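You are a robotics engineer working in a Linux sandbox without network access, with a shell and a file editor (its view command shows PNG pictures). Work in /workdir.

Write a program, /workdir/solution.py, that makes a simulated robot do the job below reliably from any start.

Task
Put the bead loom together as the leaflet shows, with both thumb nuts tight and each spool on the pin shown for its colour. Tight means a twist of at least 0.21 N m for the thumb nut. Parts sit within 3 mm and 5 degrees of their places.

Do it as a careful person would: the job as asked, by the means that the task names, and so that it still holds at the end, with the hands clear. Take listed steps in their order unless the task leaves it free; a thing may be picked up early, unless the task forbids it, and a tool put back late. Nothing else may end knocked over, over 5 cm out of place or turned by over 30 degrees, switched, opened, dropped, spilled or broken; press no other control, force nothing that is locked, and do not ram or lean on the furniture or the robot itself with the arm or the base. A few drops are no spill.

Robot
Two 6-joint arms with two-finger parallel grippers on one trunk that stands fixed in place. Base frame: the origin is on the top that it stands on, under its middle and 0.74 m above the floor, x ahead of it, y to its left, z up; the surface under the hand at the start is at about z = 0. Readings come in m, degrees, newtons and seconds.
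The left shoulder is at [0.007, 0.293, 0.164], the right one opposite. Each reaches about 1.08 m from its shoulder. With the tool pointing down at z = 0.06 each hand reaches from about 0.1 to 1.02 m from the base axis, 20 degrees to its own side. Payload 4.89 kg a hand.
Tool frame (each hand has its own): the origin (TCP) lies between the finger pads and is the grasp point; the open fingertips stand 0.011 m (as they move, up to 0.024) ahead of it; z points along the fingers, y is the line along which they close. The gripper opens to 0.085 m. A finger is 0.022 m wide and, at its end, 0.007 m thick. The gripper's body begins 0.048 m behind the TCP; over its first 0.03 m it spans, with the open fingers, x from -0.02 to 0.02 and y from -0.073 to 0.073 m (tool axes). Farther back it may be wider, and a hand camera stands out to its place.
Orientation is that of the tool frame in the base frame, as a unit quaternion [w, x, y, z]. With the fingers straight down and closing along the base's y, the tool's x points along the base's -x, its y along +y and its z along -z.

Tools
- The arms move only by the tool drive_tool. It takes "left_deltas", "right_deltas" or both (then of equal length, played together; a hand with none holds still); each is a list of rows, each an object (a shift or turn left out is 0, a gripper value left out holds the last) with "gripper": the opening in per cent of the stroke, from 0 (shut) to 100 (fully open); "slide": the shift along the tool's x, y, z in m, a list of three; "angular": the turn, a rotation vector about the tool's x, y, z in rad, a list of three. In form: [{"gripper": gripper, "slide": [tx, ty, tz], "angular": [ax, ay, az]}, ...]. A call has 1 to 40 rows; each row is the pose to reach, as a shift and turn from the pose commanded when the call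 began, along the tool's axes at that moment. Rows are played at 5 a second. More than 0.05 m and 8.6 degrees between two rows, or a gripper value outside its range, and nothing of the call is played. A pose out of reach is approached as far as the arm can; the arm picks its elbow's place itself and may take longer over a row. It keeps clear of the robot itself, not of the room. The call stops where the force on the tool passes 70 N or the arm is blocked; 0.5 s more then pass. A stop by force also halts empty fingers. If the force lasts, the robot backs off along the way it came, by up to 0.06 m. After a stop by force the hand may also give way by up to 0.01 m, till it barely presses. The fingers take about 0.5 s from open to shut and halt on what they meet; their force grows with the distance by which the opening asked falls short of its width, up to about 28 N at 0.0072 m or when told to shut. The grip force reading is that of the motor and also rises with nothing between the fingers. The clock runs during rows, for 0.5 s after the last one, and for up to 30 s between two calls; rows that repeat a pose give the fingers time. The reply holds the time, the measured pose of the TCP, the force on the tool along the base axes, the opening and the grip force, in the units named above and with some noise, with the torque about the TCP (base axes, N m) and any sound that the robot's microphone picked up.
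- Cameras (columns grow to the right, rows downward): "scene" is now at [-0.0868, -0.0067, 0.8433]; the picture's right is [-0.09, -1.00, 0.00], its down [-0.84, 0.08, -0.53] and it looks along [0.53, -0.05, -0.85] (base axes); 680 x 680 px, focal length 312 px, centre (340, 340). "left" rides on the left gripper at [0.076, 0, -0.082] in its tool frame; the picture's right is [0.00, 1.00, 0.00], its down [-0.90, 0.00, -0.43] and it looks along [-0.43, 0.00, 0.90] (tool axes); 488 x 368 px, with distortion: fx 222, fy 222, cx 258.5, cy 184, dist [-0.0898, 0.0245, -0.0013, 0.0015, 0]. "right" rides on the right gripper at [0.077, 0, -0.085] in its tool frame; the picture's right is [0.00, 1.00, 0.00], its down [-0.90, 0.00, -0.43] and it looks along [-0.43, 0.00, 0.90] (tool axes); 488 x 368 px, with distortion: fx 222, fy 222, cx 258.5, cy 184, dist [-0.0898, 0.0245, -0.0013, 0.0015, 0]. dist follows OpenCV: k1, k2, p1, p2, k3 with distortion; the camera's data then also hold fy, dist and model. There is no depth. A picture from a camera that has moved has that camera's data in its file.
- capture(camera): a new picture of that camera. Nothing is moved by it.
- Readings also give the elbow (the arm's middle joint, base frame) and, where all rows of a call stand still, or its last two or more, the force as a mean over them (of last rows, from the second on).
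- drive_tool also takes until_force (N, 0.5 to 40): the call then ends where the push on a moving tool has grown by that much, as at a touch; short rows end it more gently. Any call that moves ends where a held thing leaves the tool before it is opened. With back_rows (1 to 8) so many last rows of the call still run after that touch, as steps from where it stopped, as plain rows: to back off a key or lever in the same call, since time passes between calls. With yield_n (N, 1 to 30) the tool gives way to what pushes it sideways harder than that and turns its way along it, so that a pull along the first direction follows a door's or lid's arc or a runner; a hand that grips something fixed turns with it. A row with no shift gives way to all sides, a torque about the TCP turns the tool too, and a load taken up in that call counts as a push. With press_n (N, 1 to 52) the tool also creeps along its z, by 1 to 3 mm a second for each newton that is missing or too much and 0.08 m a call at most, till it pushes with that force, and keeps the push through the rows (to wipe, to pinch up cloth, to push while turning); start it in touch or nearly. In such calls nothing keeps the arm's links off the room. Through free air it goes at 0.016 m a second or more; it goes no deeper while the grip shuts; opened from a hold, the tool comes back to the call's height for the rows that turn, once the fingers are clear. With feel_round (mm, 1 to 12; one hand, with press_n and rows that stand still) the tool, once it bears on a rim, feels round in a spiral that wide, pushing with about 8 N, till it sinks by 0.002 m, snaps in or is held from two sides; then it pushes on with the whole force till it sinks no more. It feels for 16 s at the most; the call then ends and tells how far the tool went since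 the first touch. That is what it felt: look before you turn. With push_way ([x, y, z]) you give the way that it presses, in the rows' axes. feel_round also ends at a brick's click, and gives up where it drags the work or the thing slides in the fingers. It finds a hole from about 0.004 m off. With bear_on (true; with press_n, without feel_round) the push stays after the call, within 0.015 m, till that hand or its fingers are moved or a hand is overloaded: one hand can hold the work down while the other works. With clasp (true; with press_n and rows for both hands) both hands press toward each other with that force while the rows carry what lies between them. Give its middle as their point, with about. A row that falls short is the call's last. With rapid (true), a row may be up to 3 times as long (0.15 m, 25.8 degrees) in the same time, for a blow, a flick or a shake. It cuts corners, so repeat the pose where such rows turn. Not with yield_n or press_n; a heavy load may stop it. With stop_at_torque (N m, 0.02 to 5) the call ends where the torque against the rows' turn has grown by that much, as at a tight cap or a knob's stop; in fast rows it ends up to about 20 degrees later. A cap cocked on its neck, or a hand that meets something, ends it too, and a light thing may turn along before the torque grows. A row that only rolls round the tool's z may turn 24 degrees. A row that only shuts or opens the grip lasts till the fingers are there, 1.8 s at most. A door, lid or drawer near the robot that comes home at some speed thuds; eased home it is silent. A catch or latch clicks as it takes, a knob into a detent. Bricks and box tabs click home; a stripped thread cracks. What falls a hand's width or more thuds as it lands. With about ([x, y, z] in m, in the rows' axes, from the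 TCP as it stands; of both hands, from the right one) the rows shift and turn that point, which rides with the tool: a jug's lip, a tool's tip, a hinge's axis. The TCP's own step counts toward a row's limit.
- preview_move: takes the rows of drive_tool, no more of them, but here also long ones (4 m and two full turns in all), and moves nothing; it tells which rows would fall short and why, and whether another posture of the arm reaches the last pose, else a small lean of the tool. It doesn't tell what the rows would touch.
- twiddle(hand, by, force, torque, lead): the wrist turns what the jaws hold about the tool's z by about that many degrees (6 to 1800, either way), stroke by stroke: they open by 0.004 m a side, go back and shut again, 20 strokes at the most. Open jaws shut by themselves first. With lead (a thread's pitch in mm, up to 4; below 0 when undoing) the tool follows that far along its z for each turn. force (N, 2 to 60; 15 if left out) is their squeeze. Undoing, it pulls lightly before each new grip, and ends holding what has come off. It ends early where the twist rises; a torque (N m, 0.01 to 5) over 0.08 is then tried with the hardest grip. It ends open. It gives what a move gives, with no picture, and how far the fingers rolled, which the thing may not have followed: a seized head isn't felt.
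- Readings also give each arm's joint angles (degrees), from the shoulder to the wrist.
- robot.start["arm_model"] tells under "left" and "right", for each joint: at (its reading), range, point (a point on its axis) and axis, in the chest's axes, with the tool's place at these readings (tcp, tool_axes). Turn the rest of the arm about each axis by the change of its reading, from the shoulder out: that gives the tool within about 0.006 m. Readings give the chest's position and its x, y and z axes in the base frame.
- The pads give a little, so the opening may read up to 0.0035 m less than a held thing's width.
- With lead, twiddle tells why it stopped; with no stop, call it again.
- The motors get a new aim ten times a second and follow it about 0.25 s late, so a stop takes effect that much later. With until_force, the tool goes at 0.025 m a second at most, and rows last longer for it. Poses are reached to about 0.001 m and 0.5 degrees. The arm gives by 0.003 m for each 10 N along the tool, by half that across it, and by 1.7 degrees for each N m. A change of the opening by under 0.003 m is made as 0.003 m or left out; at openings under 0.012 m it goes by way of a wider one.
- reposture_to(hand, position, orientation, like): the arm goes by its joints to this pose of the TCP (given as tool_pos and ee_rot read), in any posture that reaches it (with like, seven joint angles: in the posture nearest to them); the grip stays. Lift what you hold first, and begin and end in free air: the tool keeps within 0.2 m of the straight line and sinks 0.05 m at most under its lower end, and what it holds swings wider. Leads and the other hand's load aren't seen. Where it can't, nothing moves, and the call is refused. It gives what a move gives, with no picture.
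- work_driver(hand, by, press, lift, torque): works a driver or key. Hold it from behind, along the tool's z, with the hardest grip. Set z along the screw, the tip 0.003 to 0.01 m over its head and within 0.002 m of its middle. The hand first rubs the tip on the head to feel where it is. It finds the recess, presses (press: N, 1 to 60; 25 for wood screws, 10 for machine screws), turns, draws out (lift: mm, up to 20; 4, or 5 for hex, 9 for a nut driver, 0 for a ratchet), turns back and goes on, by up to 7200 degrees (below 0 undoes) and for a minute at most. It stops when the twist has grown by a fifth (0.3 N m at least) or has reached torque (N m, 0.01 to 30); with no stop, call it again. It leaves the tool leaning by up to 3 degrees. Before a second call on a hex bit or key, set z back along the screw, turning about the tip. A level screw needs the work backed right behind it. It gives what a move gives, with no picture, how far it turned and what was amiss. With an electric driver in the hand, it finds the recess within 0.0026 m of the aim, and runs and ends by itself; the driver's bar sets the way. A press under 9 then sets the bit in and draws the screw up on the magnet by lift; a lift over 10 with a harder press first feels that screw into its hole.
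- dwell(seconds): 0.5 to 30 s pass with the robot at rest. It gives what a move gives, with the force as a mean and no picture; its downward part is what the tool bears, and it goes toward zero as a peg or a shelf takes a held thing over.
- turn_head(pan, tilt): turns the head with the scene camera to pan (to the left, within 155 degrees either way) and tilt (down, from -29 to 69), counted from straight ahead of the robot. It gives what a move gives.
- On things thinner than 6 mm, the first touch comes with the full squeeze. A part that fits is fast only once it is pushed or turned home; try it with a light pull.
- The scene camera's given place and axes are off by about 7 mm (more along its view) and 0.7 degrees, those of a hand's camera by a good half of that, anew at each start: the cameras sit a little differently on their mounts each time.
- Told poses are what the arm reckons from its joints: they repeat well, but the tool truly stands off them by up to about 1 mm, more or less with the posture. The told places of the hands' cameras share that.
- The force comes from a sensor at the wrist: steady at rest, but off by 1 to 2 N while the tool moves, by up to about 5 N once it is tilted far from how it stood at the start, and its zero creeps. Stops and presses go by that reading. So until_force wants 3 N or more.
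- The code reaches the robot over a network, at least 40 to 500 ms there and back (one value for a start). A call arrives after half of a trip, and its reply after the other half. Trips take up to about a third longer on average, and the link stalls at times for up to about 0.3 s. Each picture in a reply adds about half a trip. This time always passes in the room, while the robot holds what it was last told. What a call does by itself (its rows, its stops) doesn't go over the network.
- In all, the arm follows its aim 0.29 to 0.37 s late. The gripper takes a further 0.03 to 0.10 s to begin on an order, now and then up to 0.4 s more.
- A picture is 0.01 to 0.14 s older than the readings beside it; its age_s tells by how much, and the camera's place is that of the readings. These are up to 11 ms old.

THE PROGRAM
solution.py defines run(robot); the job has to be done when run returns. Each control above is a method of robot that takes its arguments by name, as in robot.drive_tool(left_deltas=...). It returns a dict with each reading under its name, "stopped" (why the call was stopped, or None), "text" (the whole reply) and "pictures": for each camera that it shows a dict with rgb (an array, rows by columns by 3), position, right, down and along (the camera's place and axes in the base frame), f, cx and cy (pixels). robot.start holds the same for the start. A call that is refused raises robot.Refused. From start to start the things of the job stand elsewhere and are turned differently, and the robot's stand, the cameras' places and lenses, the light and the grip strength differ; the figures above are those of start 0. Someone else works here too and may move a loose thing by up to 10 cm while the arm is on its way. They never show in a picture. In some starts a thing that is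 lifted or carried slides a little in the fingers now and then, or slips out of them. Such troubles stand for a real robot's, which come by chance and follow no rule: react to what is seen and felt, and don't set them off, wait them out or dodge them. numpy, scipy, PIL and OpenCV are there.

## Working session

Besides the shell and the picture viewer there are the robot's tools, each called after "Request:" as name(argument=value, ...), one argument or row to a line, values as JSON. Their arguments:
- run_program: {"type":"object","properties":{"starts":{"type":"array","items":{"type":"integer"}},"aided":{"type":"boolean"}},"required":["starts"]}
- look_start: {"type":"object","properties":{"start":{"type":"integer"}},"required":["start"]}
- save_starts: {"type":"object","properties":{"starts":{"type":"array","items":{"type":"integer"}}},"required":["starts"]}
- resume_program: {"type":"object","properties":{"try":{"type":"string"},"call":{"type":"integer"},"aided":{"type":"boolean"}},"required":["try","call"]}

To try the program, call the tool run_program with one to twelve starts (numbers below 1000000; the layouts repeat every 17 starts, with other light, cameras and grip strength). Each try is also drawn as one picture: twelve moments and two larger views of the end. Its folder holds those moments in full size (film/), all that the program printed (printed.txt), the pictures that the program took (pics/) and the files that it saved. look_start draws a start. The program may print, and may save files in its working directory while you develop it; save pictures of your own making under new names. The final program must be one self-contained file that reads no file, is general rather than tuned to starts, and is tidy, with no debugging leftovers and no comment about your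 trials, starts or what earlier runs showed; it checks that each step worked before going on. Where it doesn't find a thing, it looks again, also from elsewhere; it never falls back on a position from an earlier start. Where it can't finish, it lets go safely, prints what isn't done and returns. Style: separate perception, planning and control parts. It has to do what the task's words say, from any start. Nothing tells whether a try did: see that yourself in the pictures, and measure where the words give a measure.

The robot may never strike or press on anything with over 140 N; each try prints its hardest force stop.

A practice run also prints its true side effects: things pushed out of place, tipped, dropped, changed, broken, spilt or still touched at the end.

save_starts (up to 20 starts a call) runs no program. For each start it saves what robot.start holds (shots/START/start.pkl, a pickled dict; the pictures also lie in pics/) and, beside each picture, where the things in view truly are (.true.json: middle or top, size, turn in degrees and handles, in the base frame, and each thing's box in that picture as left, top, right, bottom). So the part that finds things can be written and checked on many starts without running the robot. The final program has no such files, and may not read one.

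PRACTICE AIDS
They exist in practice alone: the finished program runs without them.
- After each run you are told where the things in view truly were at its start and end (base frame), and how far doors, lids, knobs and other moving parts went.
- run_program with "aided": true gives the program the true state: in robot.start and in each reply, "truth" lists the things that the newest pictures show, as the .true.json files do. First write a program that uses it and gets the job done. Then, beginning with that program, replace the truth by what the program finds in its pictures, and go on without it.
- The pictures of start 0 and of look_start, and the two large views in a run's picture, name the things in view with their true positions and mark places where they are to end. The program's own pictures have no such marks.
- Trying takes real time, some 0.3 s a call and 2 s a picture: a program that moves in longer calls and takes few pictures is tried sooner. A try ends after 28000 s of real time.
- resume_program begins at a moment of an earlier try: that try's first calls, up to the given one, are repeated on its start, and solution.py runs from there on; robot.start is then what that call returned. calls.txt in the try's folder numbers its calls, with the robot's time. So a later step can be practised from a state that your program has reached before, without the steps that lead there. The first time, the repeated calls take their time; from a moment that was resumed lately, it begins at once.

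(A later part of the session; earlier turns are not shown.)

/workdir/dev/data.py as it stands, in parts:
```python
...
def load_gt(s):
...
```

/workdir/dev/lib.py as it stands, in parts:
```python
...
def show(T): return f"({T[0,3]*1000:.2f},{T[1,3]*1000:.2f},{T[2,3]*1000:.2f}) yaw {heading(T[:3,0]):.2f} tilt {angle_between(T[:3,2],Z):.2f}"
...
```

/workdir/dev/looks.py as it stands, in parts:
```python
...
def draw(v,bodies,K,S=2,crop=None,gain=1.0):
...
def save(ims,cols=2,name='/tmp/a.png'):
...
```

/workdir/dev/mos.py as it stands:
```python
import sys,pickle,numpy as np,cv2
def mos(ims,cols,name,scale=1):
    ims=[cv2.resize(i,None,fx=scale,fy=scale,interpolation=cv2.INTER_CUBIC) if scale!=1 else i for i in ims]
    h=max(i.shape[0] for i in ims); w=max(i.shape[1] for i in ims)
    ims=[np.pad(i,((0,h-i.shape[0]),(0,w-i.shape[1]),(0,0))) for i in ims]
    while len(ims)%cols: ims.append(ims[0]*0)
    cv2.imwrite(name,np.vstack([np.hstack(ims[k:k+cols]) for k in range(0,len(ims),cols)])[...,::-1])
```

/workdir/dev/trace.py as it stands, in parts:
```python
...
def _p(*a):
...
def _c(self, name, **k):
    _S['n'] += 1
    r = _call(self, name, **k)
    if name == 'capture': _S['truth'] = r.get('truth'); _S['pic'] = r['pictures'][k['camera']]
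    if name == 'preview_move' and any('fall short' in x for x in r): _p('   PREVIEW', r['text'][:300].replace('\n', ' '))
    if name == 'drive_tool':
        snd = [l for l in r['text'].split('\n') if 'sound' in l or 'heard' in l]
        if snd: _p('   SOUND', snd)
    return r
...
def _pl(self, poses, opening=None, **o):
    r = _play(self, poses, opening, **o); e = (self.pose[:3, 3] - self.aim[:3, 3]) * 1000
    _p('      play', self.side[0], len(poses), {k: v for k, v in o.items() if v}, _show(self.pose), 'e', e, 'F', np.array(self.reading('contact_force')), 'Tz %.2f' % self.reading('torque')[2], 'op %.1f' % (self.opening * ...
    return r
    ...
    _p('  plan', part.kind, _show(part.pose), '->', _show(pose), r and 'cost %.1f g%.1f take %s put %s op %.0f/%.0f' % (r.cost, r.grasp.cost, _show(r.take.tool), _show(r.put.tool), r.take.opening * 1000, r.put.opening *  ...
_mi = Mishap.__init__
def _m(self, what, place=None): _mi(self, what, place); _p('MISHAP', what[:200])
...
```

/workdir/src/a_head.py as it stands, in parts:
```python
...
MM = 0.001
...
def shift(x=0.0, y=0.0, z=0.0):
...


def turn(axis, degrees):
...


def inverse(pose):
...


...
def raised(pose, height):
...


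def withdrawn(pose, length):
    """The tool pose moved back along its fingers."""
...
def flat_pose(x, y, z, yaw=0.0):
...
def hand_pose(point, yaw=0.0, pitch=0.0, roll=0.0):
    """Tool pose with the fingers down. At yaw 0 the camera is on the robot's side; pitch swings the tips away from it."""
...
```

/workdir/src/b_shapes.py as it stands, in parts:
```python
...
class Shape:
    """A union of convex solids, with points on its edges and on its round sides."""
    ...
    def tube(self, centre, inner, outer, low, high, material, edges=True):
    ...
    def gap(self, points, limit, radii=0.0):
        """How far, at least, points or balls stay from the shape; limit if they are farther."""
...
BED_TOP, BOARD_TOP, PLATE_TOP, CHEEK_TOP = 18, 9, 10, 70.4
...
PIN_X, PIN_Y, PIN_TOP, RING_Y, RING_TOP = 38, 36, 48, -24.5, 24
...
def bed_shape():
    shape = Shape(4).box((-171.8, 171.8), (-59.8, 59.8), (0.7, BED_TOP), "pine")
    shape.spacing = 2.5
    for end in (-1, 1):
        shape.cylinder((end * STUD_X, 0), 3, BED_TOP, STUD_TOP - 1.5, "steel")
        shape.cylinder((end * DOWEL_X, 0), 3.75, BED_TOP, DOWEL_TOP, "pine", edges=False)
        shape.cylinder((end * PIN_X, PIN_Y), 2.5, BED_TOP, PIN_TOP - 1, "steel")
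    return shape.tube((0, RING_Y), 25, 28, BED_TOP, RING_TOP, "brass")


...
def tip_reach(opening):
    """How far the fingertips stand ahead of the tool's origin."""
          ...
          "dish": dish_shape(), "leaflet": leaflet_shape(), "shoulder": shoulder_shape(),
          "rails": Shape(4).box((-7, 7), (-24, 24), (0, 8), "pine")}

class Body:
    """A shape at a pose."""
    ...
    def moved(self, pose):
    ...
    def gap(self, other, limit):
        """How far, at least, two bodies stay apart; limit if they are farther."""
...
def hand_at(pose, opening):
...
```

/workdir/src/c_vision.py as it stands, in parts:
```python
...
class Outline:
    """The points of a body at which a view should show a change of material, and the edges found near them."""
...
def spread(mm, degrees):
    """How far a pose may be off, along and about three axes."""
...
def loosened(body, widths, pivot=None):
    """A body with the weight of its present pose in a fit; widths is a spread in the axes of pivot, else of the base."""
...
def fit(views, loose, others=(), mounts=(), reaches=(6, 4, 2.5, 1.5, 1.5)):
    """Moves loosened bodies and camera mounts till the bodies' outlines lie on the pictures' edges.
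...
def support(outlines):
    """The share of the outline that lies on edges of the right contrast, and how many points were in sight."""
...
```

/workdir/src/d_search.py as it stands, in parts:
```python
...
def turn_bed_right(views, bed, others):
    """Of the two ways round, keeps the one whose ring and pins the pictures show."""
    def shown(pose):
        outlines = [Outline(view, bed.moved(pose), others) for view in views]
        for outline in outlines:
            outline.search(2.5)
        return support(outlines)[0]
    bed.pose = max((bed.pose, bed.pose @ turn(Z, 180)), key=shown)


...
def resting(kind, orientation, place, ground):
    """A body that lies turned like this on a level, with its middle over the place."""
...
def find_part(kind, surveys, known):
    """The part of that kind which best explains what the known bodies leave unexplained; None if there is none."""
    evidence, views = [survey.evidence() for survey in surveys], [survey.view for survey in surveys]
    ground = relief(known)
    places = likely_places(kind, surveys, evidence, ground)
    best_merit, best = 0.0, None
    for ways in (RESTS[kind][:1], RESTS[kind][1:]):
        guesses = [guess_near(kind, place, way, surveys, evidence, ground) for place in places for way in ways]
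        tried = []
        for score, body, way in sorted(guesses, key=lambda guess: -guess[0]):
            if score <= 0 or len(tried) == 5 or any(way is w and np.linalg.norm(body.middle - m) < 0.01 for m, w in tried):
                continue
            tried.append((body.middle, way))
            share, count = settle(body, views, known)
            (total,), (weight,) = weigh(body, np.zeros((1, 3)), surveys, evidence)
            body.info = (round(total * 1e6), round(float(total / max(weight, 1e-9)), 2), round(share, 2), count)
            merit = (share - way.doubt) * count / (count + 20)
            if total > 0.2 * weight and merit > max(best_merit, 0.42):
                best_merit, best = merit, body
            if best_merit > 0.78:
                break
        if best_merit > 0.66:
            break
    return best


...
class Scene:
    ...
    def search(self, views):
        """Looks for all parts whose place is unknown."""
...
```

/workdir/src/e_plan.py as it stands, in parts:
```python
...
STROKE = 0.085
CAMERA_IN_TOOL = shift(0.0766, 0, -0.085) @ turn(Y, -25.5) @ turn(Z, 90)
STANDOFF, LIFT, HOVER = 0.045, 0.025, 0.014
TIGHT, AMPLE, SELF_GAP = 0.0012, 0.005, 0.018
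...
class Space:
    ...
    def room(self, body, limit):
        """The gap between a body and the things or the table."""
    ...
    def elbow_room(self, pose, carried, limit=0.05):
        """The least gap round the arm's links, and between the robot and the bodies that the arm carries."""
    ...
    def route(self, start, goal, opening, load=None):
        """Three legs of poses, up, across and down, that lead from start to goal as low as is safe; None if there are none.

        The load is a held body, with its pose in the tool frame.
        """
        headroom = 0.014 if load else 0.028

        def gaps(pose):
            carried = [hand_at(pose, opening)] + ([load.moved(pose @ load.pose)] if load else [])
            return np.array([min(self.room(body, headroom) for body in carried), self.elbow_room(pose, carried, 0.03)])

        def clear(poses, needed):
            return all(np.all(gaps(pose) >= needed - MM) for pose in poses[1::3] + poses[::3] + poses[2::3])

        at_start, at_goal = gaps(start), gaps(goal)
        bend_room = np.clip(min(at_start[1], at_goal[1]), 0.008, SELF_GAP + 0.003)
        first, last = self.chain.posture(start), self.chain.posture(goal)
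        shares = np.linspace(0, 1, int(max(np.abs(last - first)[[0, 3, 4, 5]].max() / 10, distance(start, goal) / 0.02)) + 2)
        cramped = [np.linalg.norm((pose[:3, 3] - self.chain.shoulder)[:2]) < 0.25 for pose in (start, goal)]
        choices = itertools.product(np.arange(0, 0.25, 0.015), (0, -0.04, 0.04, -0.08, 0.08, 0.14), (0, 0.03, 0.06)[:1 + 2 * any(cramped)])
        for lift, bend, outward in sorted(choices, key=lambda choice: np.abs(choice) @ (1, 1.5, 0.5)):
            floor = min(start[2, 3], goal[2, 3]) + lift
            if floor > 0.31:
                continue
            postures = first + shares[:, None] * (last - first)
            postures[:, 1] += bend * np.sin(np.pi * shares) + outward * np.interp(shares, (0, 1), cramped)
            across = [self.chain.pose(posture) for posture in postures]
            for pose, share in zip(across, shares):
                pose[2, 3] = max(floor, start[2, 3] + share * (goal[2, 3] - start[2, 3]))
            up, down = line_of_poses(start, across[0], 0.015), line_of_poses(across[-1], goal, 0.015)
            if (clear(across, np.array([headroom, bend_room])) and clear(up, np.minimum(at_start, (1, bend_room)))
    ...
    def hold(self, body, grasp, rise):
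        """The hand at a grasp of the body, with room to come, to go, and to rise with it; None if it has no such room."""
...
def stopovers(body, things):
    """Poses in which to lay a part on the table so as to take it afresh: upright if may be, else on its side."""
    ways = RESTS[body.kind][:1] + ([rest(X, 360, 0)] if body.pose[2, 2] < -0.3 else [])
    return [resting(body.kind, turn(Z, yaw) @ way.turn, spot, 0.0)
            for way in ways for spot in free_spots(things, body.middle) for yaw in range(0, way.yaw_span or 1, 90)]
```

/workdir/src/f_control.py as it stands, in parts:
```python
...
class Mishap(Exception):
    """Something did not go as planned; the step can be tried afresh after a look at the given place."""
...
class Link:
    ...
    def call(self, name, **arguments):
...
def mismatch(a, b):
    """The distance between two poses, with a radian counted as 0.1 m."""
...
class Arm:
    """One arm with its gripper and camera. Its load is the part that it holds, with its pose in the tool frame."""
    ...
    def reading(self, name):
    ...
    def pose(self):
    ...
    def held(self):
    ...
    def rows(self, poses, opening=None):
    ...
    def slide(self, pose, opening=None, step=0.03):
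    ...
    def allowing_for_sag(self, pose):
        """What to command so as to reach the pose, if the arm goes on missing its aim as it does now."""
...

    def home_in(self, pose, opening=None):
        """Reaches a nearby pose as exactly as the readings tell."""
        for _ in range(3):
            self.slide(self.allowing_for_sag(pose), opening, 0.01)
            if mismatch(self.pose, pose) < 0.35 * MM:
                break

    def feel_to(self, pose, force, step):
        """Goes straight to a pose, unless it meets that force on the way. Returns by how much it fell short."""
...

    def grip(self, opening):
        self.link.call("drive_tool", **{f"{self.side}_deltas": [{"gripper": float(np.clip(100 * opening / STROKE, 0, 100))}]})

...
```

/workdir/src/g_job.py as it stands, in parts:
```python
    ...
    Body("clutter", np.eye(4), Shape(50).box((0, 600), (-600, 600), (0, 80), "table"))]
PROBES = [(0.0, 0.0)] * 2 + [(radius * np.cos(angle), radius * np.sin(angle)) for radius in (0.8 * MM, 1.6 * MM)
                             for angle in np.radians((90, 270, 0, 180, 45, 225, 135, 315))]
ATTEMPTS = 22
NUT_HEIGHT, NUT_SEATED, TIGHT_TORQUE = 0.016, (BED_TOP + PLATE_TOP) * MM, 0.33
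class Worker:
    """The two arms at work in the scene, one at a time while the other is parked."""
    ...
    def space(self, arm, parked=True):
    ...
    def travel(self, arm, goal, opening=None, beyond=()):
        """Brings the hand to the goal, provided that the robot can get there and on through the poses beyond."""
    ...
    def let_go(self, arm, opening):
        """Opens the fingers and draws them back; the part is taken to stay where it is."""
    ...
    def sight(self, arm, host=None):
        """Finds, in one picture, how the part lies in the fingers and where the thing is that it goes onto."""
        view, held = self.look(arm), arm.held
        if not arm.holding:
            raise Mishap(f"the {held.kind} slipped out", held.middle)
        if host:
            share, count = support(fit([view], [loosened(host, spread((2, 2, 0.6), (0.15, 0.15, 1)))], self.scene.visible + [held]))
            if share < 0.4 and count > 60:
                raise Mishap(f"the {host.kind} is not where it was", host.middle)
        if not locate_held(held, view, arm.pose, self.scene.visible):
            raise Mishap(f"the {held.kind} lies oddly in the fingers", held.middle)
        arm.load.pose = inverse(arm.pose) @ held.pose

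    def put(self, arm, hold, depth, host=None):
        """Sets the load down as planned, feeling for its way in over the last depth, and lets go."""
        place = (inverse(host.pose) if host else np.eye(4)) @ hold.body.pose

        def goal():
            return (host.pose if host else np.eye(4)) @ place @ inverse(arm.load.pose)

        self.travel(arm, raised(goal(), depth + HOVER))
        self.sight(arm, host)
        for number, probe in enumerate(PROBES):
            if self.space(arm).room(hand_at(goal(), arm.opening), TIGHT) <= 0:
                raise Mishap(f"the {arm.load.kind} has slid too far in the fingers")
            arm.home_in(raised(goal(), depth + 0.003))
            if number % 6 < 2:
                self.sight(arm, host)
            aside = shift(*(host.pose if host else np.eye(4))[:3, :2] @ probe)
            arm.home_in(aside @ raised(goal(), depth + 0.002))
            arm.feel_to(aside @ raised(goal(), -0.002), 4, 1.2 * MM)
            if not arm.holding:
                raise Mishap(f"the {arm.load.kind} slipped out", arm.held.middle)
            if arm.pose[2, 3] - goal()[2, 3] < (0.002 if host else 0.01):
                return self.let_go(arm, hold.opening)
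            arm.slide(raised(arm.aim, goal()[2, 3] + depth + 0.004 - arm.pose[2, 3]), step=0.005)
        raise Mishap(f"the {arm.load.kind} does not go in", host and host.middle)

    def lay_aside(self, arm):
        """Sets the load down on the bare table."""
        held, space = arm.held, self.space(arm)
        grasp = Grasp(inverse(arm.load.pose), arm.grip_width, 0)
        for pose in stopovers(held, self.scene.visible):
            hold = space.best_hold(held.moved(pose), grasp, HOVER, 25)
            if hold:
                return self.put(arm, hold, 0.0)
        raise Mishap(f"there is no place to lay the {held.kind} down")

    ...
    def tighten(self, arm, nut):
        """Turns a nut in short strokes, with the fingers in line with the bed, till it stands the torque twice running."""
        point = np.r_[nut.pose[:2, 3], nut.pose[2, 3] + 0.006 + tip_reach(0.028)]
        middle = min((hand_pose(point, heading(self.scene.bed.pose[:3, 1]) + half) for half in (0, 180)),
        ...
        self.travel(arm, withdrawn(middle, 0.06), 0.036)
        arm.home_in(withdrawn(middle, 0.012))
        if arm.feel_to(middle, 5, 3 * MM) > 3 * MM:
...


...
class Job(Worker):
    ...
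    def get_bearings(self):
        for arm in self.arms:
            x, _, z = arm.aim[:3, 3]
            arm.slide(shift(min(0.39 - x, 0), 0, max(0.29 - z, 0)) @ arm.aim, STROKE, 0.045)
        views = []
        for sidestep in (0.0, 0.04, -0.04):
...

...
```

```bash
cd /workdir; cat dev/data.py | head -70; ls runs/010_start5 runs/010_start5/pics | head -60; head -c 1500 runs/010_start5/calls.txt
```

```text
def load_survey(run):
    log=pickle.load(open(f'/workdir/runs/{run}/log.pkl','rb')); mounts={s:Mount() for s in SIDES}
    views=[View(p,mounts[s],[hand_at(T,op)]) for s,p,T,op in log]
    for v,l in zip(views,log): v.side=l[0]
    return views,mounts
SURVEYS={int(d.split('start')[1]):d.split('/')[-1] for d in glob.glob('/workdir/runs/00[89]_*')}
def truth_body(t,side_colour=None):
    c=np.array(t['centre']); n=t['name']; yaw=t['yaw']; z0=t['foot_top_z'][0]
    if n=='loom bed': return Body('bed',flat_pose(c[0],c[1],0,yaw))
    if n=='parts board': return Body('board',flat_pose(c[0],c[1],0,yaw))
    if n=='leaflet': return Body('leaflet',flat_pose(c[0],c[1],0,yaw+90)@shift(-.0965)) if c[2]<.3 else None
    if n=='end frame': return Body('frame',flat_pose(c[0],c[1],c[2]-.035,yaw))
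    if n=='warp roller': return Body('roller',flat_pose(*c,yaw))
    if n=='spring comb': return Body('comb',flat_pose(c[0],c[1],c[2]-.016,yaw))
    if n=='bead dish': return Body('dish',flat_pose(c[0],c[1],c[2]-.01,yaw))
    if n=='thumb nut': return Body('nut',flat_pose(*c,0)@turn(X,t['tilt'])@shift(0,0,-.008))
    if n=='thread spool': return Body('blue' if c[1]>0 else 'red',flat_pose(*c,0)@turn(Y,0 if t['tilt']<45 else 90)@turn(X,0 if t['tilt']<45 else 90)@turn(Y,0 if t['tilt']<45 else 0))
def layout_truth(s):
    out=[]
    for f in glob.glob(f'/workdir/shots/{s}/pics/*.true.json')+glob.glob(f'/workdir/shots/{s+17}/pics/*.true.json')+glob.glob(f'/workdir/shots/{s+34}/pics/*.true.json'):
        d=json.load(open(f))
        for t in (d if isinstance(d,list) else d['things']):
            if not any(u['name']==t['name'] and np.linalg.norm(np.subtract(u['centre'],t['centre']))<.01 for u in out): out.append(t)
    out+=EXTRA.get(s,[])
    return [b for b in map(truth_body,out) if b]
def _t(n,c,yaw=0): return dict(name=n,centre=c,yaw=yaw,tilt=0,foot_top_z=[0,0])
EXTRA={0:[_t('thread spool',[.223,-.335,.027]),_t('bead dish',[.213,-.393,.019])],4:[_t('thread spool',[.184,.46,.027])],6:[_t('thread spool',[.226,-.353,.027]),_t('bead dish',[.229,-.422,.019])],
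 8:[_t('thumb nut',[.25,-.305,.017])],11:[_t('thread spool',[.215,-.318,.027]),_t('bead dish',[.229,-.422,.019])]}
BOARDS={0:(.295,.29,-90),7:(.245,.29,-90),12:(.295,.29,-90),15:(.295,.24,-90),6:(.295,.29,-90),9:(.295,.39,-90),10:(.393,.238,-89),14:(.295,.24,-90),16:(.295,.34,-90),13:(.295,.29,-90)}
for _s,_b in BOARDS.items(): EXTRA.setdefault(_s,[]).append(_t('parts board',[_b[0],_b[1],.009],_b[2]))
def dedupe(bs):
    out=[]
    for b in bs:
        if not any(o.kind==b.kind and distance(o.pose,b.pose)<.01 for o in out): out.append(b)
    return out
def load_gt(s):
    V,M=load_survey(SURVEYS[s]); bs,ms=pickle.load(open('/workdir/dev/gt.pkl','rb'))[s]
    for k in M: M[k].correction=ms[k]
    return V,M,[Body(k,T) for k,T in bs]
def edge_report(outlines,kind,minn=60):
    """per-edge offsets (mm, body axes) that would cancel the misses"""
    sh=SHAPES[kind]; P=sh.edge_points; T=sh.edge_tangents
    brk=np.r_[0,np.cumsum((np.linalg.norm(np.diff(P,axis=0),axis=1)>sh.spacing*MM*2.2)|(np.sum(T[1:]*T[:-1],1)<.8))]
    from scipy.spatial import cKDTree
    tree=cKDTree(P); acc={}
    for o in outlines:
        if o.body.kind!=kind: continue
        d,i=tree.query(o.points); m=o.misses(); J=o.slopes()[0][:,:3]*MM; w=o.quality/(1+(m/.8)**2)**2
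        for k in range(len(m)):
            if o.quality[k]<.3: continue
            if d[k]<1e-6:
                e=brk[i[k]]; pts=P[brk==e]; t=T[brk==e]
                if np.abs(t@t[0]).min()<.9:
                    c=pts.mean(0); ax=unit(np.cross(t[0],t[2])); ax*=np.sign(ax.sum()); row=[J[k]@unit(o.points[k]-c),J[k]@ax,0]; key=('rim',*np.round(c/MM,1),round(np.linalg.norm(pts[0]-c)/MM,1))
                else: row=J[k]; key=('edge',*np.round(pts.mean(0)/MM,1),'xyz'[np.argmax(np.abs(t[0]))])
            else:
                rs=sh.round_sides; q=o.points[k]-rs[:,:3]; j=np.argmin(np.abs(np.linalg.norm(q,axis=1)-rs[:,6])+np.abs(np.sum(q*rs[:,3:6],1)))
                row=[J[k]@unit(q[j]),0,0]; key=('side',round(rs[j,6]/MM,1))
            acc.setdefault(key,[]).append((*row,m[k],w[k]))
    for key in sorted(acc,key=str):
        a=np.array(acc[key])
        if len(a)<minn: continue
        A=a[:,:3]; x=-np.linalg.solve(A.T@(a[:,4:]*A)+3*np.eye(3),A.T@(a[:,4]*a[:,3]))
        print('  ',kind,' '.join(str(k) for k in key),len(a),np.round(x,2))
runs/010_start5:
calls.txt
film
film.png
looks.pkl
pics
printed.txt
solution.py
trace.txt

runs/010_start5/pics:
000_left.json
000_left.png
000_right.json
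000_right.png
000_scene.json
000_scene.png
008_left.json
008_left.png
012_left.json
012_left.png
016_left.json
016_left.png
019_left.json
019_left.png
023_left.json
023_left.png
027_left.json
027_left.png
033_right.json
033_right.png
037_right.json
037_right.png
040_right.json
040_right.png
044_right.json
044_right.png
048_right.json
048_right.png
052_right.json
052_right.png
062_right.json
062_right.png
067_right.json
067_right.png
076_right.json
076_right.png
082_left.json
082_left.png
091_left.json
091_left.png
095_left.json
095_left.png
106_left.json
106_left.png
153_left.json
153_left.png
163_left.json
163_left.png
209_left.json
1 1.9 s drive_tool
2 4.5 s drive_tool
3 5.0 s preview_move
4 6.8 s drive_tool
5 7.3 s preview_move
6 9.2 s drive_tool
7 9.8 s capture
8 10.5 s preview_move
9 12.6 s drive_tool
10 13.1 s capture
11 13.9 s preview_move
12 16.7 s drive_tool
13 17.2 s capture
14 17.9 s preview_move
15 20.7 s drive_tool
16 21.2 s capture
17 22.0 s preview_move
18 25.6 s drive_tool
19 26.1 s capture
20 26.8 s preview_move
21 29.4 s drive_tool
22 29.9 s capture
23 30.7 s preview_move
24 35.0 s drive_tool
25 35.6 s preview_move
26 38.7 s drive_tool
27 39.2 s capture
28 40.0 s preview_move
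29 42.8 s drive_tool
30 43.3 s capture
31 44.1 s preview_move
32 46.9 s drive_tool
33 47.4 s capture
34 48.1 s preview_move
35 51.7 s drive_tool
36 52.2 s capture
37 53.0 s preview_move
38 55.5 s drive_tool
39 56.0 s capture
40 81.1 s preview_move
41 85.7 s drive_tool
42 86.2 s capture
43 88.1 s drive_tool
44 91.3 s drive_tool
45 92.9 s drive_tool
46 94.8 s drive_tool
47 95.4 s preview_move
48 99.8 s drive_tool
49 100.3 s capture
50 102.5 s drive_tool
51 104.1 s drive_tool
52 105.6 s drive_tool
53 106.2 s capture
54 108.2 s drive_tool
55 109.7 s drive_tool
56 111.3 s drive_tool
57 115.9 s drive_tool
58 117.5 s drive_tool
59 119.5 s drive_tool
60 119.9 s capture
61 121.0 s preview_move
62 124.3 s drive_tool
63 124.9 s preview_move
64 127.6 s drive_tool
65 128.1 s capture
66 130.0 s drive_tool
67 133.2 s drive_tool
68 134.7 s drive_tool
69 136.6 s drive_tool
70 137.2 s preview_move
71 141.0 s drive_tool
72 141.5 s cap
```

```bash
cd /workdir; cat dev/exp4.py dev/exp5.py | cut -c1-220; ls runs | head -40 | tr '\n' ' '; for r in runs/006* runs/007*; do echo $r; wc -l $r/printed.txt; head -c 2500 $r/printed.txt; done
```

```text
def run(robot):
    link,L,R=resume(robot)
    def tr():
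        r=link.call('capture',camera='left')
        print('   ',[(t['name'][:9],t['centre'],t['yaw'],t['tilt']) for t in r['truth'] if t['name'] in('thumb nut','loom bed','end frame') and t['centre'][1]>-.1])
        return r
    st(L,'start')
    p=L.pose[:3,3].copy()
    L.grip(.036); 
    mid=hand_pose(p,7.5)
    for k in range(4):
        r=L.slide(mid@turn(Z,-14),rest=2); st(L,'back',r)
        r=L.grip(0); st(L,'grip',r)
        r=L.play([L.aim]*4,press_n=12); st(L,'press',r)
        L.aim=shift(0,0,L.pose[2,3]-L.aim[2,3])@L.aim
        r=L.play([L.aim@turn(Z,a) for a in range(1,29)],stop_at_torque=.33,press_n=12); st(L,'turn',r)
        print(r['text'][-400:])
        r2=link.call('dwell',seconds=1); st(L,'dwell',r2)
        t=tr()
        L.grip(.036); 
        if r['stopped']: break
    print(t['truth'])
    print([k for k in t])
def st(*a): pass
def run(robot):
    link=Link(robot); arms=[Arm(link,s) for s in SIDES]; L,R=arms
    LIM=np.array([(-.15,-.58,-1),(.56,.58,.66)])
    unknown=[Body('leaflet',shift(.36,y,0)) for y in(-.1,.1)]+[Body('slab',np.eye(4),Shape(50).box((0,600),(-600,600),(0,90),'table'))]
    def go(a,T):
        o=R if a is L else L
        sp=Space(a.chain,unknown,o.chain.links(o.pose),LIM)
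        way=sp.route(a.aim,T,a.opening)
        r=a.play(thinned(a.aim,way,.08,20)+[T],rapid=True); st(a,'go',r)
    log=[]
    def look(a):
        pic=link.call('capture',camera=a.side)['pictures'][a.side]
        log.append((a.side,pic,a.pose,a.opening))
    for a in arms:
        T=a.aim.copy(); T[0,3]=min(T[0,3],.39); T[2,3]=max(T[2,3],.29); st(a,'back',a.slide(T,step=.045))
    go(R,hand_pose((.36,-.38,.28),0))
    go(L,eye((.50,0,.08),.33,0,20)); look(L)
    for a,sg in((L,1),(R,-1)):
        views=[((.28,.05),.35,0),((.29,.33),.30,75),((.31,.31),.26,10),((.26,.10),.30,-85),((.26,.31),.29,-145)]
        if a is R: views=[views[i] for i in (2,1,0,3,4)]
        for t,dd,yaw in views:
            go(a,eye((t[0],t[1]*sg,0),dd,yaw*sg,-8)); look(a)
        if a is L: go(a,hand_pose((.36,.38*sg,.28),-90*sg))
    pickle.dump(log,open('log.pkl','wb'))

    rng=np.random.default_rng(int(abs(L.pose[0,3])*1e7+abs(R.pose[1,3])*1e6+link.readings['clock']*100)); prev=[]
    for a,sg in((R,-1),(L,1)):
        o=R if a is L else L
        go(a,hand_pose((.36,.36*sg,.22),0))
        for k in range(14):
            if k<11:
                phi=np.radians(rng.uniform(-70,25))*sg; rho=.11; tilt=rng.choice([0,15,30,45]); az=np.degrees(phi)+rng.uniform(-30,30)
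                p=np.array([.06+rho*np.cos(phi),.42*sg+rho*np.sin(phi),.04])
                T=shift(*p)@turn(Z,az)@turn(Y,tilt)@turn(Z,-az)@hand_pose((0,0,0),az+rng.choice([0,180,90,-90,rng.uniform(-180,180)]))
                T0=shift(.14*np.cos(phi),.14*np.sin(phi),0)@T
            else:
                T=hand_pose((.06,-sg*rng.uniform(0,.22),.08),rng.uniform(-120,120)); T0=shift(.2,0,0)@T
            if a.chain.links(T0) is None: continue
            q0,q1=a.chain.posture(a.aim),a.chain.posture(T0)
            way=[a.chain.pose(q0+(q1-q0)*t) for t in np.linspace(0,1,9)[1:]]+line_of_poses(T0,T,.007)
            r=link.call('preview_move',**a.rows(way)); prev.append((a.side,way,r['text'],o.pose))
        go(a,hand_pose((.36,.38*sg,.28),0))
    pickle.dump(prev,open('prev.pkl','wb'))
002_start1 003_start1 004_start1 005_start1 006_start1 007_start1 008_start12 008_start15 008_start4 008_start7 009_start0 009_start1 009_start10 009_start11 009_start14 009_start16 009_start2 009_start3 009_start5 009_start6 009_start8 009_start9 010_start0 010_start1 010_start5 010_start8 runs/006_start1
53 runs/006_start1/printed.txt
    [('loom bed', [0.223, -0.026, 0.024], -82.0, 0), ('end frame', [0.207, 0.088, 0.053], 99.0, 0), ('thumb nut', [0.211, 0.058, 0.042], -117.0, 0)]
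down left [211.2  57.5  65.5] yaw 7.6 err [-0.5 -0.5 -0.2] [ 0.25 -0.33 -0.07] F [ 0.1 -0.1  0.7] T [0.0, 0.01, 0.01] op 36.7 0.0 None 
0 left [212.   57.7  65.1] yaw 23.5 err [ 0.3 -0.3 -0.6] [ 0.18 -0.31 -0.04] F [-0.1  0.1  0.4] T [-0.02, -0.01, 0.0] op 36.7 0.0 None 
    [('loom bed', [0.223, -0.026, 0.024], -82.0, 0), ('end frame', [0.208, 0.088, 0.053], 99.0, 0), ('thumb nut', [0.212, 0.058, 0.042], 147.0, 0)]
1 left [212.1  57.6  65.9] yaw 23.5 err [ 0.4 -0.4  0.1] [ 0.32 -0.4  -0.04] F [ 0.4 -0.1 -0.2] T [0.0, 0.04, 0.0] op 36.0 0.1 None 
    [('loom bed', [0.223, -0.026, 0.024], -82.0, 0), ('end frame', [0.208, 0.088, 0.053], 99.0, 0), ('thumb nut', [0.212, 0.058, 0.041], 52.0, 0)]
2 left [211.9  58.   64.5] yaw 23.8 err [ 0.2  0.  -0.3] [ 0.32 -0.4  -0.27] F [-0.1  0.  -0.1] T [-0.01, -0.03, 0.0] op 36.7 0.0 None 
    [('loom bed', [0.223, -0.026, 0.024], -82.0, 0), ('end frame', [0.207, 0.088, 0.053], 99.0, 0), ('thumb nut', [0.212, 0.058, 0.041], -44.0, 0)]
3 left [211.8  57.8  64.1] yaw 23.5 err [ 0.1 -0.2 -0.7] [ 0.29 -0.29 -0.04] F [-0.1  0.   0. ] T [-0.02, -0.02, 0.0] op 36.4 0.1 None 
    [('loom bed', [0.223, -0.026, 0.024], -82.0, 0), ('end frame', [0.207, 0.088, 0.053], 99.0, 0), ('thumb nut', [0.211, 0.058, 0.041], -140.0, 0)]
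4 left [211.9  57.   65.1] yaw 23.5 err [ 0.2 -1.   0.3] [ 0.18 -0.31 -0.04] F [0.2 0.3 0.2] T [-0.07, 0.03, 0.02] op 36.4 0.0 None 
    [('loom bed', [0.223, -0.027, 0.024], -82.0, 0), ('end frame', [0.207, 0.087, 0.053], 99.0, 0), ('thumb nut', [0.211, 0.057, 0.041], 125.0, 0)]
5 left [211.8  57.9  64.8] yaw 23.5 err [ 0.1 -0.1  0. ] [ 0.32 -0.4  -0.04] F [-0.2  0.4  0. ] T [-0.07, -0.05, -0.01] op 36.4 0.1 None 
    [('loom bed', [0.223, -0.026, 0.024], -82.0, 0), ('end frame', [0.207, 0.088, 0.053], 99.0, 0), ('thumb nut', [0.211, 0.058, 0.04], 29.0, 0)]
6 left [211.6  57.4  63.2] yaw 23.4 err [-0.1 -0.6 -0.6] [ 0.23 -0.54  0.07] F [-0.2 -0.2  0.1] T [0.01, -0.06, 0.01] op 36.0 0.0 None 
    [('loom bed', [0.223, -0.027, 0.024], -82.0, 0), ('end frame', [0.207, 0.088, 0.053], 99.0, 0), ('thumb nut', [0.211, 0.058, 0.04], -66.0, 0)]
7 left [211.6  57.4  63.3] yaw 23.5 err [-0.1 -0.6 -0.5] [ 0.23 -0.54 -0.04] F [0.1 0.7 0.3] T [-0.1, 0.01, 0.0] op 36.7 0.0 None 
    [('loom bed', [0.223, -0.027, 0.024], -82.0, 0), ('end frame', [0.207, 0.088, 0.053], 99.0, 0), ('truns/007_start1
16 runs/007_start1/printed.txt
start left [211.6  57.1  59.6] yaw 3.1 err [0. 0. 0.] [0. 0. 0.] F [-1.4  1.2  0.3] T [-0.06, -0.05, -0.06] op 27.9 32.8 None 
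back left [211.5  57.2  59.3] yaw 21.8 err [-0.1  0.1 -0.3] [-0.18 -0.27 -0.29] F [-0.4  0.3  0.2] T [-0.06, -0.05, 0.0] op 36.0 0.1 None 
grip left [211.5  57.1  59.4] yaw 21.8 err [-0.1  0.  -0.2] [-0.07 -0.25 -0.29] F [-0.3  0.2  0.3] T [-0.06, -0.05, -0.02] op 27.5 32.6 None 
press left [211.5  57.1  59.4] yaw 21.8 err [-0.1  0.  -0.2] [-0.18 -0.27 -0.29] F [-2.5  2.9 11.5] T [-0.01, -0.01, 0.0] op 27.5 32.3 None 
turn left [211.8  56.8  58.4] yaw -1.3 err [ 0.2 -0.3 -1. ] [ 0.    0.   -0.07] F [-0.3 -0.5  0.2] T [0.04, -0.13, -0.2] op 27.2 32.7 stopped in row 25 (left hand): the torque grew by the amount asked; the commanded pose is  
rasp_force: 0.0
right_joint angles: [-24.0, -13.7, 0.0, 102.1, 88.4, 90.0, -24.0]
right_elbow: [-0.0288, -0.3729, 0.577]
left joints allow a turn about the tool's z of: [220.0, -120.0]
chest position: [-0.0002, 0.0001, 0.164]
chest axes: [[1.0, 0.0, 0.0], [0.0, 1.0, 0.0], [0.0, 0.0, 1.0]]
stopped in row 25 (left hand): the torque grew by the amount asked; the commanded pose is now the measured one
dwell left [211.7  56.9  58.4] yaw -1.0 err [ 0.1 -0.2 -1. ] [ 0.   0.  -0.3] F [-1.6  1.4  1.6] T [0.17, -0.07, -0.09] op 27.2 32.6 None 
    [('loom bed', [0.223, -0.027, 0.024], -82.0, 0), ('end frame', [0.206, 0.088, 0.053], 99.0, 0), ('thumb nut', [0.211, 0.057, 0.036], -135.0, 0)]
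[{'name': 'loom bed', 'centre': [0.223, -0.027, 0.024], 'size': [0.344, 0.12, 0.048], 'yaw': -82.0, 'tilt': 0, 'foot_top_z': [0.0, 0.048]}, {'name': 'end frame', 'centre': [0.206, 0.088, 0.053], 'size': [0.1, 0.088, 0.07], 'yaw': 99.0, 'tilt': 0, 'foot_top_z': [0.018, 0.088]}, {'name': 'warp roller', 'centre': [0.335, 0.314, 0.021], 'size': [0.024, 0.114, 0.024], 'yaw': -90.0, 'tilt': 5, 'foot_top_z': [0.008, 0.034]}, {'name': 'spring comb', 'centre': [0.335, 0.38, 0.025], 'size': [0.006, 0.083, 0.031], 'yaw': -90.0, 'tilt': 0, 'foot_top_z': [0.009, 0.04]}, {'name': 'thread spool', 'centre': [0.243, 0.338, 0.027], 'size': [0.027, 0.026, 0.036], 'yaw': -112.0, 'tilt': 0, 'foot_top_z': [0.009, 0.045]}, {'name': 'end frame', 'centre': [0.335, -0.292, 0.044], 'size': [0.1, 0.088, 0.07], 'yaw': 0.0, 'tilt': 0, 'foot_top_z': [0.009, 0.079]}, {'name': 'warp roller', 'centre': [0.335, -0.384, 0.021], 'size': [0.024, 0.114, 0.024], 'yaw': -90.0, 'tilt': 5, 'foot_top_z': [0.008, 0.034]}, {'name': 'spring comb', 'centre': [0.335, -
```

```bash
cd /workdir; cat > /tmp/t20.py <<'E'
exec(open('/workdir/dev/lib.py').read())
bed=Body('bed',np.eye(4)); fr=Body('frame',flat_pose(.115,0,.018))
for z0 in (34,28):
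  for bite in (9,6,4):
    for op in (27.6,34,36):
        row=[]
        for yaw in range(0,181,10):
            T=hand_pose((.085,0,(z0+16-bite)*MM+tip_reach(.0276)),yaw+90)
            h=hand_at(T,op*MM); row.append(min(h.gap(fr,.02),h.gap(bed,.02))*1000)
        print(z0,bite,op,np.round(row,0).astype(int))
row=[]
for yaw in range(0,181,10):
    T=hand_pose((.085,0,44*MM+tip_reach(0)),yaw+90); h=hand_at(T,0); row.append(min(h.gap(fr,.02),h.gap(bed,.02))*1000)
print(np.round(row))
E
python3 /tmp/t20.py
```

```text
34 9 27.6 [11  7  4 -1 -2 -2 -2  0  6  8  6  0 -2 -2 -2 -1  4  7 11]
34 9 34 [12  6  2 -2 -2 -2 -2 -1  3  8  3 -1 -2 -2 -2 -2  2  6 12]
34 9 36 [12  6  2 -2 -2 -2 -2 -1  3  8  3 -1 -2 -2 -2 -2  2  6 12]
34 6 27.6 [11  7  5  0  1  1  1  1  6  8  6  1  1  1  1  0  5  7 11]
34 6 34 [12  6  3  1 -1 -1 -1  1  4  8  4  1 -1 -1 -1  1  3  6 12]
34 6 36 [12  6  3  1 -1 -1 -1  1  3  8  3  1 -1 -1 -1  1  3  6 12]
34 4 27.6 [11  7  5  2  2  2  1  2  6  8  6  2  1  2  2  2  5  7 11]
34 4 34 [12  6  4  3 -1  0  0  3  4  8  4  3  0  0 -1  3  4  6 12]
34 4 36 [12  6  4  3 -1 -1  0  3  4  8  4  3  0 -1 -1  3  4  6 12]
28 9 27.6 [ 7  7  2 -2 -6 -5 -5 -1  6  7  6 -1 -5 -5 -6 -2  2  7  7]
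28 9 34 [ 8  6  2 -3 -7 -8 -6 -2  3  8  3 -2 -6 -8 -7 -3  2  6  8]
28 9 36 [ 8  6  2 -3 -8 -8 -6 -2  3  8  3 -2 -6 -8 -8 -3  2  6  8]
28 6 27.6 [10  7  3 -2 -4 -4 -4  0  6  8  6  0 -4 -4 -4 -2  3  7 10]
28 6 34 [11  6  2 -2 -5 -5 -5 -1  3  8  3 -1 -5 -5 -5 -2  2  6 11]
28 6 36 [11  6  2 -3 -5 -5 -5 -1  3  8  3 -1 -5 -5 -5 -3  2  6 11]
28 4 27.6 [11  7  3 -2 -3 -2 -3  0  6  8  6  0 -3 -2 -3 -2  3  7 11]
28 4 34 [12  6  2 -2 -3 -3 -3 -1  3  8  3 -1 -3 -3 -3 -2  2  6 12]
28 4 36 [12  6  2 -2 -3 -3 -3 -1  3  8  3 -1 -3 -3 -3 -2  2  6 12]
[8. 8. 7. 6. 8. 7. 7. 6. 8. 8. 8. 6. 7. 7. 8. 6. 7. 8. 8.]
```

```bash
cd /workdir; python3 - <<'E'
import re
def sub(f,a,b,n=1):
    s=open(f).read(); assert s.count(a)>=1,(f,a); open(f,'w').write(s.replace(a,b) if n==0 else s.replace(a,b,n))
B,C,D,E,F,G=['src/'+x for x in('b_shapes.py','c_vision.py','d_search.py','e_plan.py','f_control.py','g_job.py')]
sub(B,'''    return shape.tube((0, RING_Y), 25, 28, BED_TOP, RING_TOP, "brass")
''','''    return shape.tube((0, RING_Y), 25, 28, BED_TOP, RING_TOP, "brass", edges=False)
''')
sub(B,'''          "rails": Shape(4)''','''          "ring": Shape().tube((0, RING_Y), 25, 28, BED_TOP, RING_TOP, "brass"),
          "rails": Shape(4)''')
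sub(D,'''    """Of the two ways round, keeps the one whose ring and pins the pictures show."""
    def shown(pose):
        outlines = [Outline(view, bed.moved(pose), others) for view in views]
''','''    """Of the two ways round, keeps the one whose ring the pictures show."""
    def shown(pose):
        outlines = [Outline(view, Body("ring", pose), [bed.moved(pose), *others]) for view in views]
''')
sub(D,'''            body.info = (round(total * 1e6), round(float(total / max(weight, 1e-9)), 2), round(share, 2), count)
''','')
sub(E,'''    return [resting(body.kind, turn(Z, yaw) @ way.turn, spot, 0.0)
''','''    return [resting(body.kind, turn(Z, yaw) @ way.turn, spot, 0.0).pose
''')
sub(E,'''        """Three legs of poses, up, across and down, that lead from start to goal as low as is safe; None if there are none.

        The load is a held body, with its pose in the tool frame.
        """
        headroom = 0.014 if load else 0.028

        def gaps(pose):
            carried = [hand_at(pose, opening)] + ([load.moved(pose @ load.pose)] if load else [])
            return np.array([min(self.room(body, headroom) for body in carried), self.elbow_room(pose, carried, 0.03)])
''','''        """Three legs of poses, up, across and down, that lead from start to goal; None if there are none.

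        The load is a held body, with its pose in the tool frame. Longer ways stay above any loose part, wherever it may be.
        """
        headroom = 0.014 if load else 0.028

        def carried(pose):
            return [hand_at(pose, opening)] + ([load.moved(pose @ load.pose)] if load else [])

        def gaps(pose):
            bodies = carried(pose)
            return np.array([min(self.room(body, headroom) for body in bodies), self.elbow_room(pose, bodies, 0.03)])
''')
sub(E,'''        for lift, bend, outward in sorted(choices, key=lambda choice: np.abs(choice) @ (1, 1.5, 0.5)):
            floor = min(start[2, 3], goal[2, 3]) + lift
''','''        lowest = min(start[2, 3], goal[2, 3])
        if np.linalg.norm((goal - start)[:2, 3]) > 0.03:
            lowest = max(lowest, *(CRUISING + pose[2, 3] - body.bottom for pose in (start, goal) for body in carried(pose)))
        for lift, bend, outward in sorted(choices, key=lambda choice: np.abs(choice) @ (1, 1.5, 0.5)):
            floor = lowest + lift
''')
sub(E,'STANDOFF, LIFT, HOVER = 0.045, 0.025, 0.014','STANDOFF, LIFT, HOVER, CRUISING = 0.045, 0.025, 0.016, 0.1')
sub(F,'''    def home_in(self, pose, opening=None):
        """Reaches a nearby pose as exactly as the readings tell."""
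        for _ in range(3):
            self.slide(self.allowing_for_sag(pose), opening, 0.01)
            if mismatch(self.pose, pose) < 0.35 * MM:
                break

''','')
sub(F,'''    def grip(self, opening):''','''    def feel_round(self):
        """Presses straight down and feels round in a spiral till the load sinks in."""
        self.link.call("drive_tool", **self.rows([self.aim] * 2), press_n=5, feel_round=4, push_way=(-self.aim[2, :3]).tolist())
        self.aim = self.pose

    def grip(self, opening):''')
s=open(G).read()
a=s.index('    def put(self'); b=s.index('    def lay_aside')
s=s[:a]+'''    def lower(self, arm, goal, depth):
        """Comes down on a pose, feeling for the way in over the last depth. Returns whether it got there at once."""
        arm.slide(raised(goal, depth + 0.004), step=0.006)
        arm.feel_to(raised(goal, -0.002), 4, 1.2 * MM)
        return arm.pose[2, 3] - goal[2, 3] < 0.0015

    def put(self, arm, hold, depth, host=None):
        """Sets the load down as planned, on the host or else on the table, and lets go."""
        place = (inverse(host.pose) if host else np.eye(4)) @ hold.body.pose

        def seat():
            return (host.pose if host else np.eye(4)) @ place

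        def goal():
            return seat() @ inverse(arm.load.pose)

        self.travel(arm, raised(goal(), depth + HOVER))
        for _ in range(3):
            self.sight(arm, host)
            if self.space(arm).room(hand_at(goal(), arm.opening), TIGHT) <= 0:
                raise Mishap(f"the {arm.load.kind} has slid too far in the fingers")
            if not self.lower(arm, goal(), depth) and host:
                arm.feel_round()
                self.sight(arm)
            if not arm.holding:
                raise Mishap(f"the {arm.load.kind} slipped out", arm.held.middle)
            if arm.held.pose[2, 3] - seat()[2, 3] < (0.002 if host else 0.01):
                return self.let_go(arm, hold.opening)
            arm.slide(raised(arm.aim, goal()[2, 3] + depth + HOVER - arm.pose[2, 3]), step=0.006)
        raise Mishap(f"the {arm.load.kind} does not go in", host and host.middle)

'''+s[b:]
a=s.index('PROBES = '); b=s.index('ATTEMPTS')
s=s[:a]+s[b:]
s=s.replace("arm.home_in(withdrawn(middle, 0.012))","arm.slide(withdrawn(middle, 0.012))")
s=s.replace('''            x, _, z = arm.aim[:3, 3]
            arm.slide(shift(min(0.39 - x, 0), 0, max(0.29 - z, 0)) @ arm.aim, STROKE, 0.045)
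''','''            place = arm.aim[:3, 3]
            arm.slide(shift(*(np.clip(place, (-1, -0.45, 0.29), (0.39, 0.45, 1)) - place)) @ arm.aim, STROKE, 0.045)
''')
s=s.replace('''            share, count = support(fit([view], [loosened(host, spread((2, 2, 0.6), (0.15, 0.15, 1)))], self.scene.visible + [held]))
            if share < 0.4 and count > 60:''','''            free = loosened(host, spread((1, 1, 0.4), (0.1, 0.1, 0.7)))
            share, count = support(fit([view], [free], self.scene.visible + [held], reaches=(4, 2.5, 1.5, 1.5)))
            if share < 0.35 and count > 60:''')
open(G,'w').write(s)
T='dev/trace.py'
sub(T,"r[:110] if r else '')","(r[:14]+'..'+r[-60:]) if r else '')")
sub(T,"    if name == 'drive_tool':\n","    if 'feel_round' in k: _p('      FEEL', r['text'][:r['text'].find('clock')][:400].replace('\\n', ' '), '|', r['stopped'], [r['text'][-300:]] if not r['stopped'] else '')\n    if name == 'drive_tool':\n")
sub(T,"_mi = Mishap.__init__","""_OFF = 0.0
_lower = Worker.lower
def _lo(self, arm, goal, depth):
    a = np.random.default_rng(_S['n']).uniform(0, 6.28); off = _OFF * MM * np.array([np.cos(a), np.sin(a), 0]) * (_S.get('lo') is not arm.load); _S['lo'] = arm.load
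    r = _lower(self, arm, shift(*off) @ goal, depth); _S['goal'] = goal
    _p('   lower', arm.load.kind, r, 'off', off[:2] * 1000, 'at', (arm.pose[:3, 3] - goal[:3, 3]) * 1000); return r
Worker.lower = _lo
_fr = Arm.feel_round
def _f(self):
    _fr(self); _p('   felt at', (self.pose[:3, 3] - _S['goal'][:3, 3]) * 1000, 'F', np.array(self.reading('contact_force')), 'op %.1f' % (self.opening * 1000))
Arm.feel_round = _f
_mi = Mishap.__init__""")
E
cat /tmp/all8.sh; sed -i 's/^_OFF = .*/_OFF = 2.0/' dev/trace.py; dev/build.sh dev/trace.py
```

```text
(python3 /tmp/t8.py 0 1 2 3 4 5 6 7 > /tmp/o1.txt 2>&1 &  python3 /tmp/t8.py 8 9 10 11 12 14 15 16 > /tmp/o2.txt 2>&1; wait); cat /tmp/o1.txt /tmp/o2.txt | awk '/total/{t=t" "$3; next} /none|Error|File/{print; next} {split($3,a,"/"); if (a[1]>2.0 || a[2]>4 || a[3]>3 || a[3]<-3) print} END{print t}'
1883 solution.py
```

```bash
cd /workdir; cat /tmp/t8.py; cp /tmp/t8.py /tmp/t16.py /tmp/all8.sh dev/; cat > /tmp/t21.py <<'E'
exec(open('/workdir/dev/lib.py').read()); exec(open('/workdir/dev/data.py').read())
for s in map(int,sys.argv[1:]):
    V,M,gt=load_gt(s); bed=[b for b in gt if b.kind=='bed'][0]; out=[]
    for pose in (bed.pose,bed.pose@turn(Z,180)):
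        os_=[Outline(v,Body('ring',pose),[bed.moved(pose)]) for v in V]
        for o in os_: o.search(2.5)
        out.append('%.2f/%d'%support(os_))
    os_=[Outline(v,bed,gt) for v in V]
    for o in os_: o.search(1.5)
    print(s,out,'%.2f/%d'%support(os_))
E
python3 /tmp/t21.py 0 1 2 3 4 5 6 7 8 9 10 11 12 14 15 16
```

```text
exec(open('/workdir/dev/lib.py').read()); exec(open('/workdir/dev/data.py').read())
def shoulder(side,T):
    ch=Chain(np.array([.06,.42 if side=='left' else -.42,.164]))
    return Body('shoulder',flat_pose(*ch.shoulder[:2],0,ch.posture(T)[0]+90-90*ch.inward))
for s in map(int,sys.argv[1:]):
    _,_,G=load_gt(s); V,M=load_survey(SURVEYS[s])
    for v in V: v.blockers+= [shoulder(v.side,v.blockers[0].pose), shoulder('right',hand_pose((.36,-.38,.28),0)) if v.side=='left' else shoulder('left',hand_pose((.36,.38,.28),-90))]
    t=time.time()
    S=[Survey(v,[]) for v in V]; boards=find_boards(S); bed=find_bed(S,boards); leaf=find_leaflet(S)
    def err(b):
        g=min((g for g in G if g.kind==b.kind),key=lambda g:np.linalg.norm(g.middle-b.middle)); ax=1 if b.kind=='roller' else 2
        e=angle_between(g.pose[:3,ax],b.pose[:3,ax]); y=wrap(heading(g.pose[:3,0])-heading(b.pose[:3,0]))
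        if b.kind in('roller','red','blue'): e=min(e,180-e)
        if b.kind in('comb','board'): y=wrap(2*y)/2
        return '%s %.1f/%.0f%s'%(b.kind,np.linalg.norm(g.middle-b.middle)*1000,e,'/%.0f'%y if b.kind in('bed','board','frame','comb','leaflet') else '')
    
    K=boards+[bed,leaf]
    fit(V,[loosened(b,LYING) for b in boards+[bed]],K,list(M.values()),reaches=(12,10,6,4)); turn_bed_right(V,bed,K[:2])
    fit(V,[loosened(leaf,spread((10,20,.1),(.05,.05,3)))],K,reaches=(14,10,6,4))
    fit(V,[loosened(b,LYING) for b in K],K,list(M.values()),reaches=(4,2.5,1.5,1.5))
    print(s,'none? order',read_spool_order(V,leaf)) if read_spool_order(V,leaf)!=('red','blue') else None
    S=[Survey(v,K) for v in V]
    for k in ('frame','frame','red','blue','dish','roller','roller','comb','comb','nut','nut'):
        t1=time.time(); b=find_part(k,S,K)
        if b is None: print(s,'   none',k); continue
        print(s,err(b),b.info,'%.1fs'%(time.time()-t1)); K.append(b)
        for x in S: x.add([b])
    print(s,'total %.0fs'%(time.time()-t))
0 ['0.89/551', '0.07/849'] 0.67/2434
1 ['0.62/548', '0.08/544'] 0.70/1889
2 ['0.77/569', '0.09/595'] 0.69/2147
3 ['0.86/563', '0.06/798'] 0.61/2391
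4 ['0.70/696', '0.09/535'] 0.43/1509
5 ['0.95/771', '0.09/784'] 0.68/2371
6 ['0.79/522', '0.06/613'] 0.66/2143
7 ['0.64/532', '0.07/538'] 0.67/1806
8 ['0.80/624', '0.07/842'] 0.48/2422
9 ['0.87/641', '0.07/823'] 0.68/2335
10 ['0.98/874', '0.07/803'] 0.71/2186
11 ['0.68/537', '0.07/572'] 0.71/2194
12 ['0.95/573', '0.06/534'] 0.71/2052
14 ['0.71/619', '0.06/717'] 0.62/2111
15 ['0.76/670', '0.07/724'] 0.67/2273
16 ['0.60/556', '0.05/585'] 0.69/2157
```

```bash
cd /workdir; cat > /tmp/t22.py <<'E'
exec(open('/workdir/dev/looks.py').read()); exec(open('/workdir/dev/data.py').read())
ims=[]
for s,idx in ((4,(1,4)),(8,(1,9))):
    V,M,gt=load_gt(s); bed=[b for b in gt if b.kind=='bed'][0]
    for i in idx: ims.append(draw(V[i],[bed],gt,S=1.6))
save(ims)
E
python3 /tmp/t22.py
```

```text
(no output)
```

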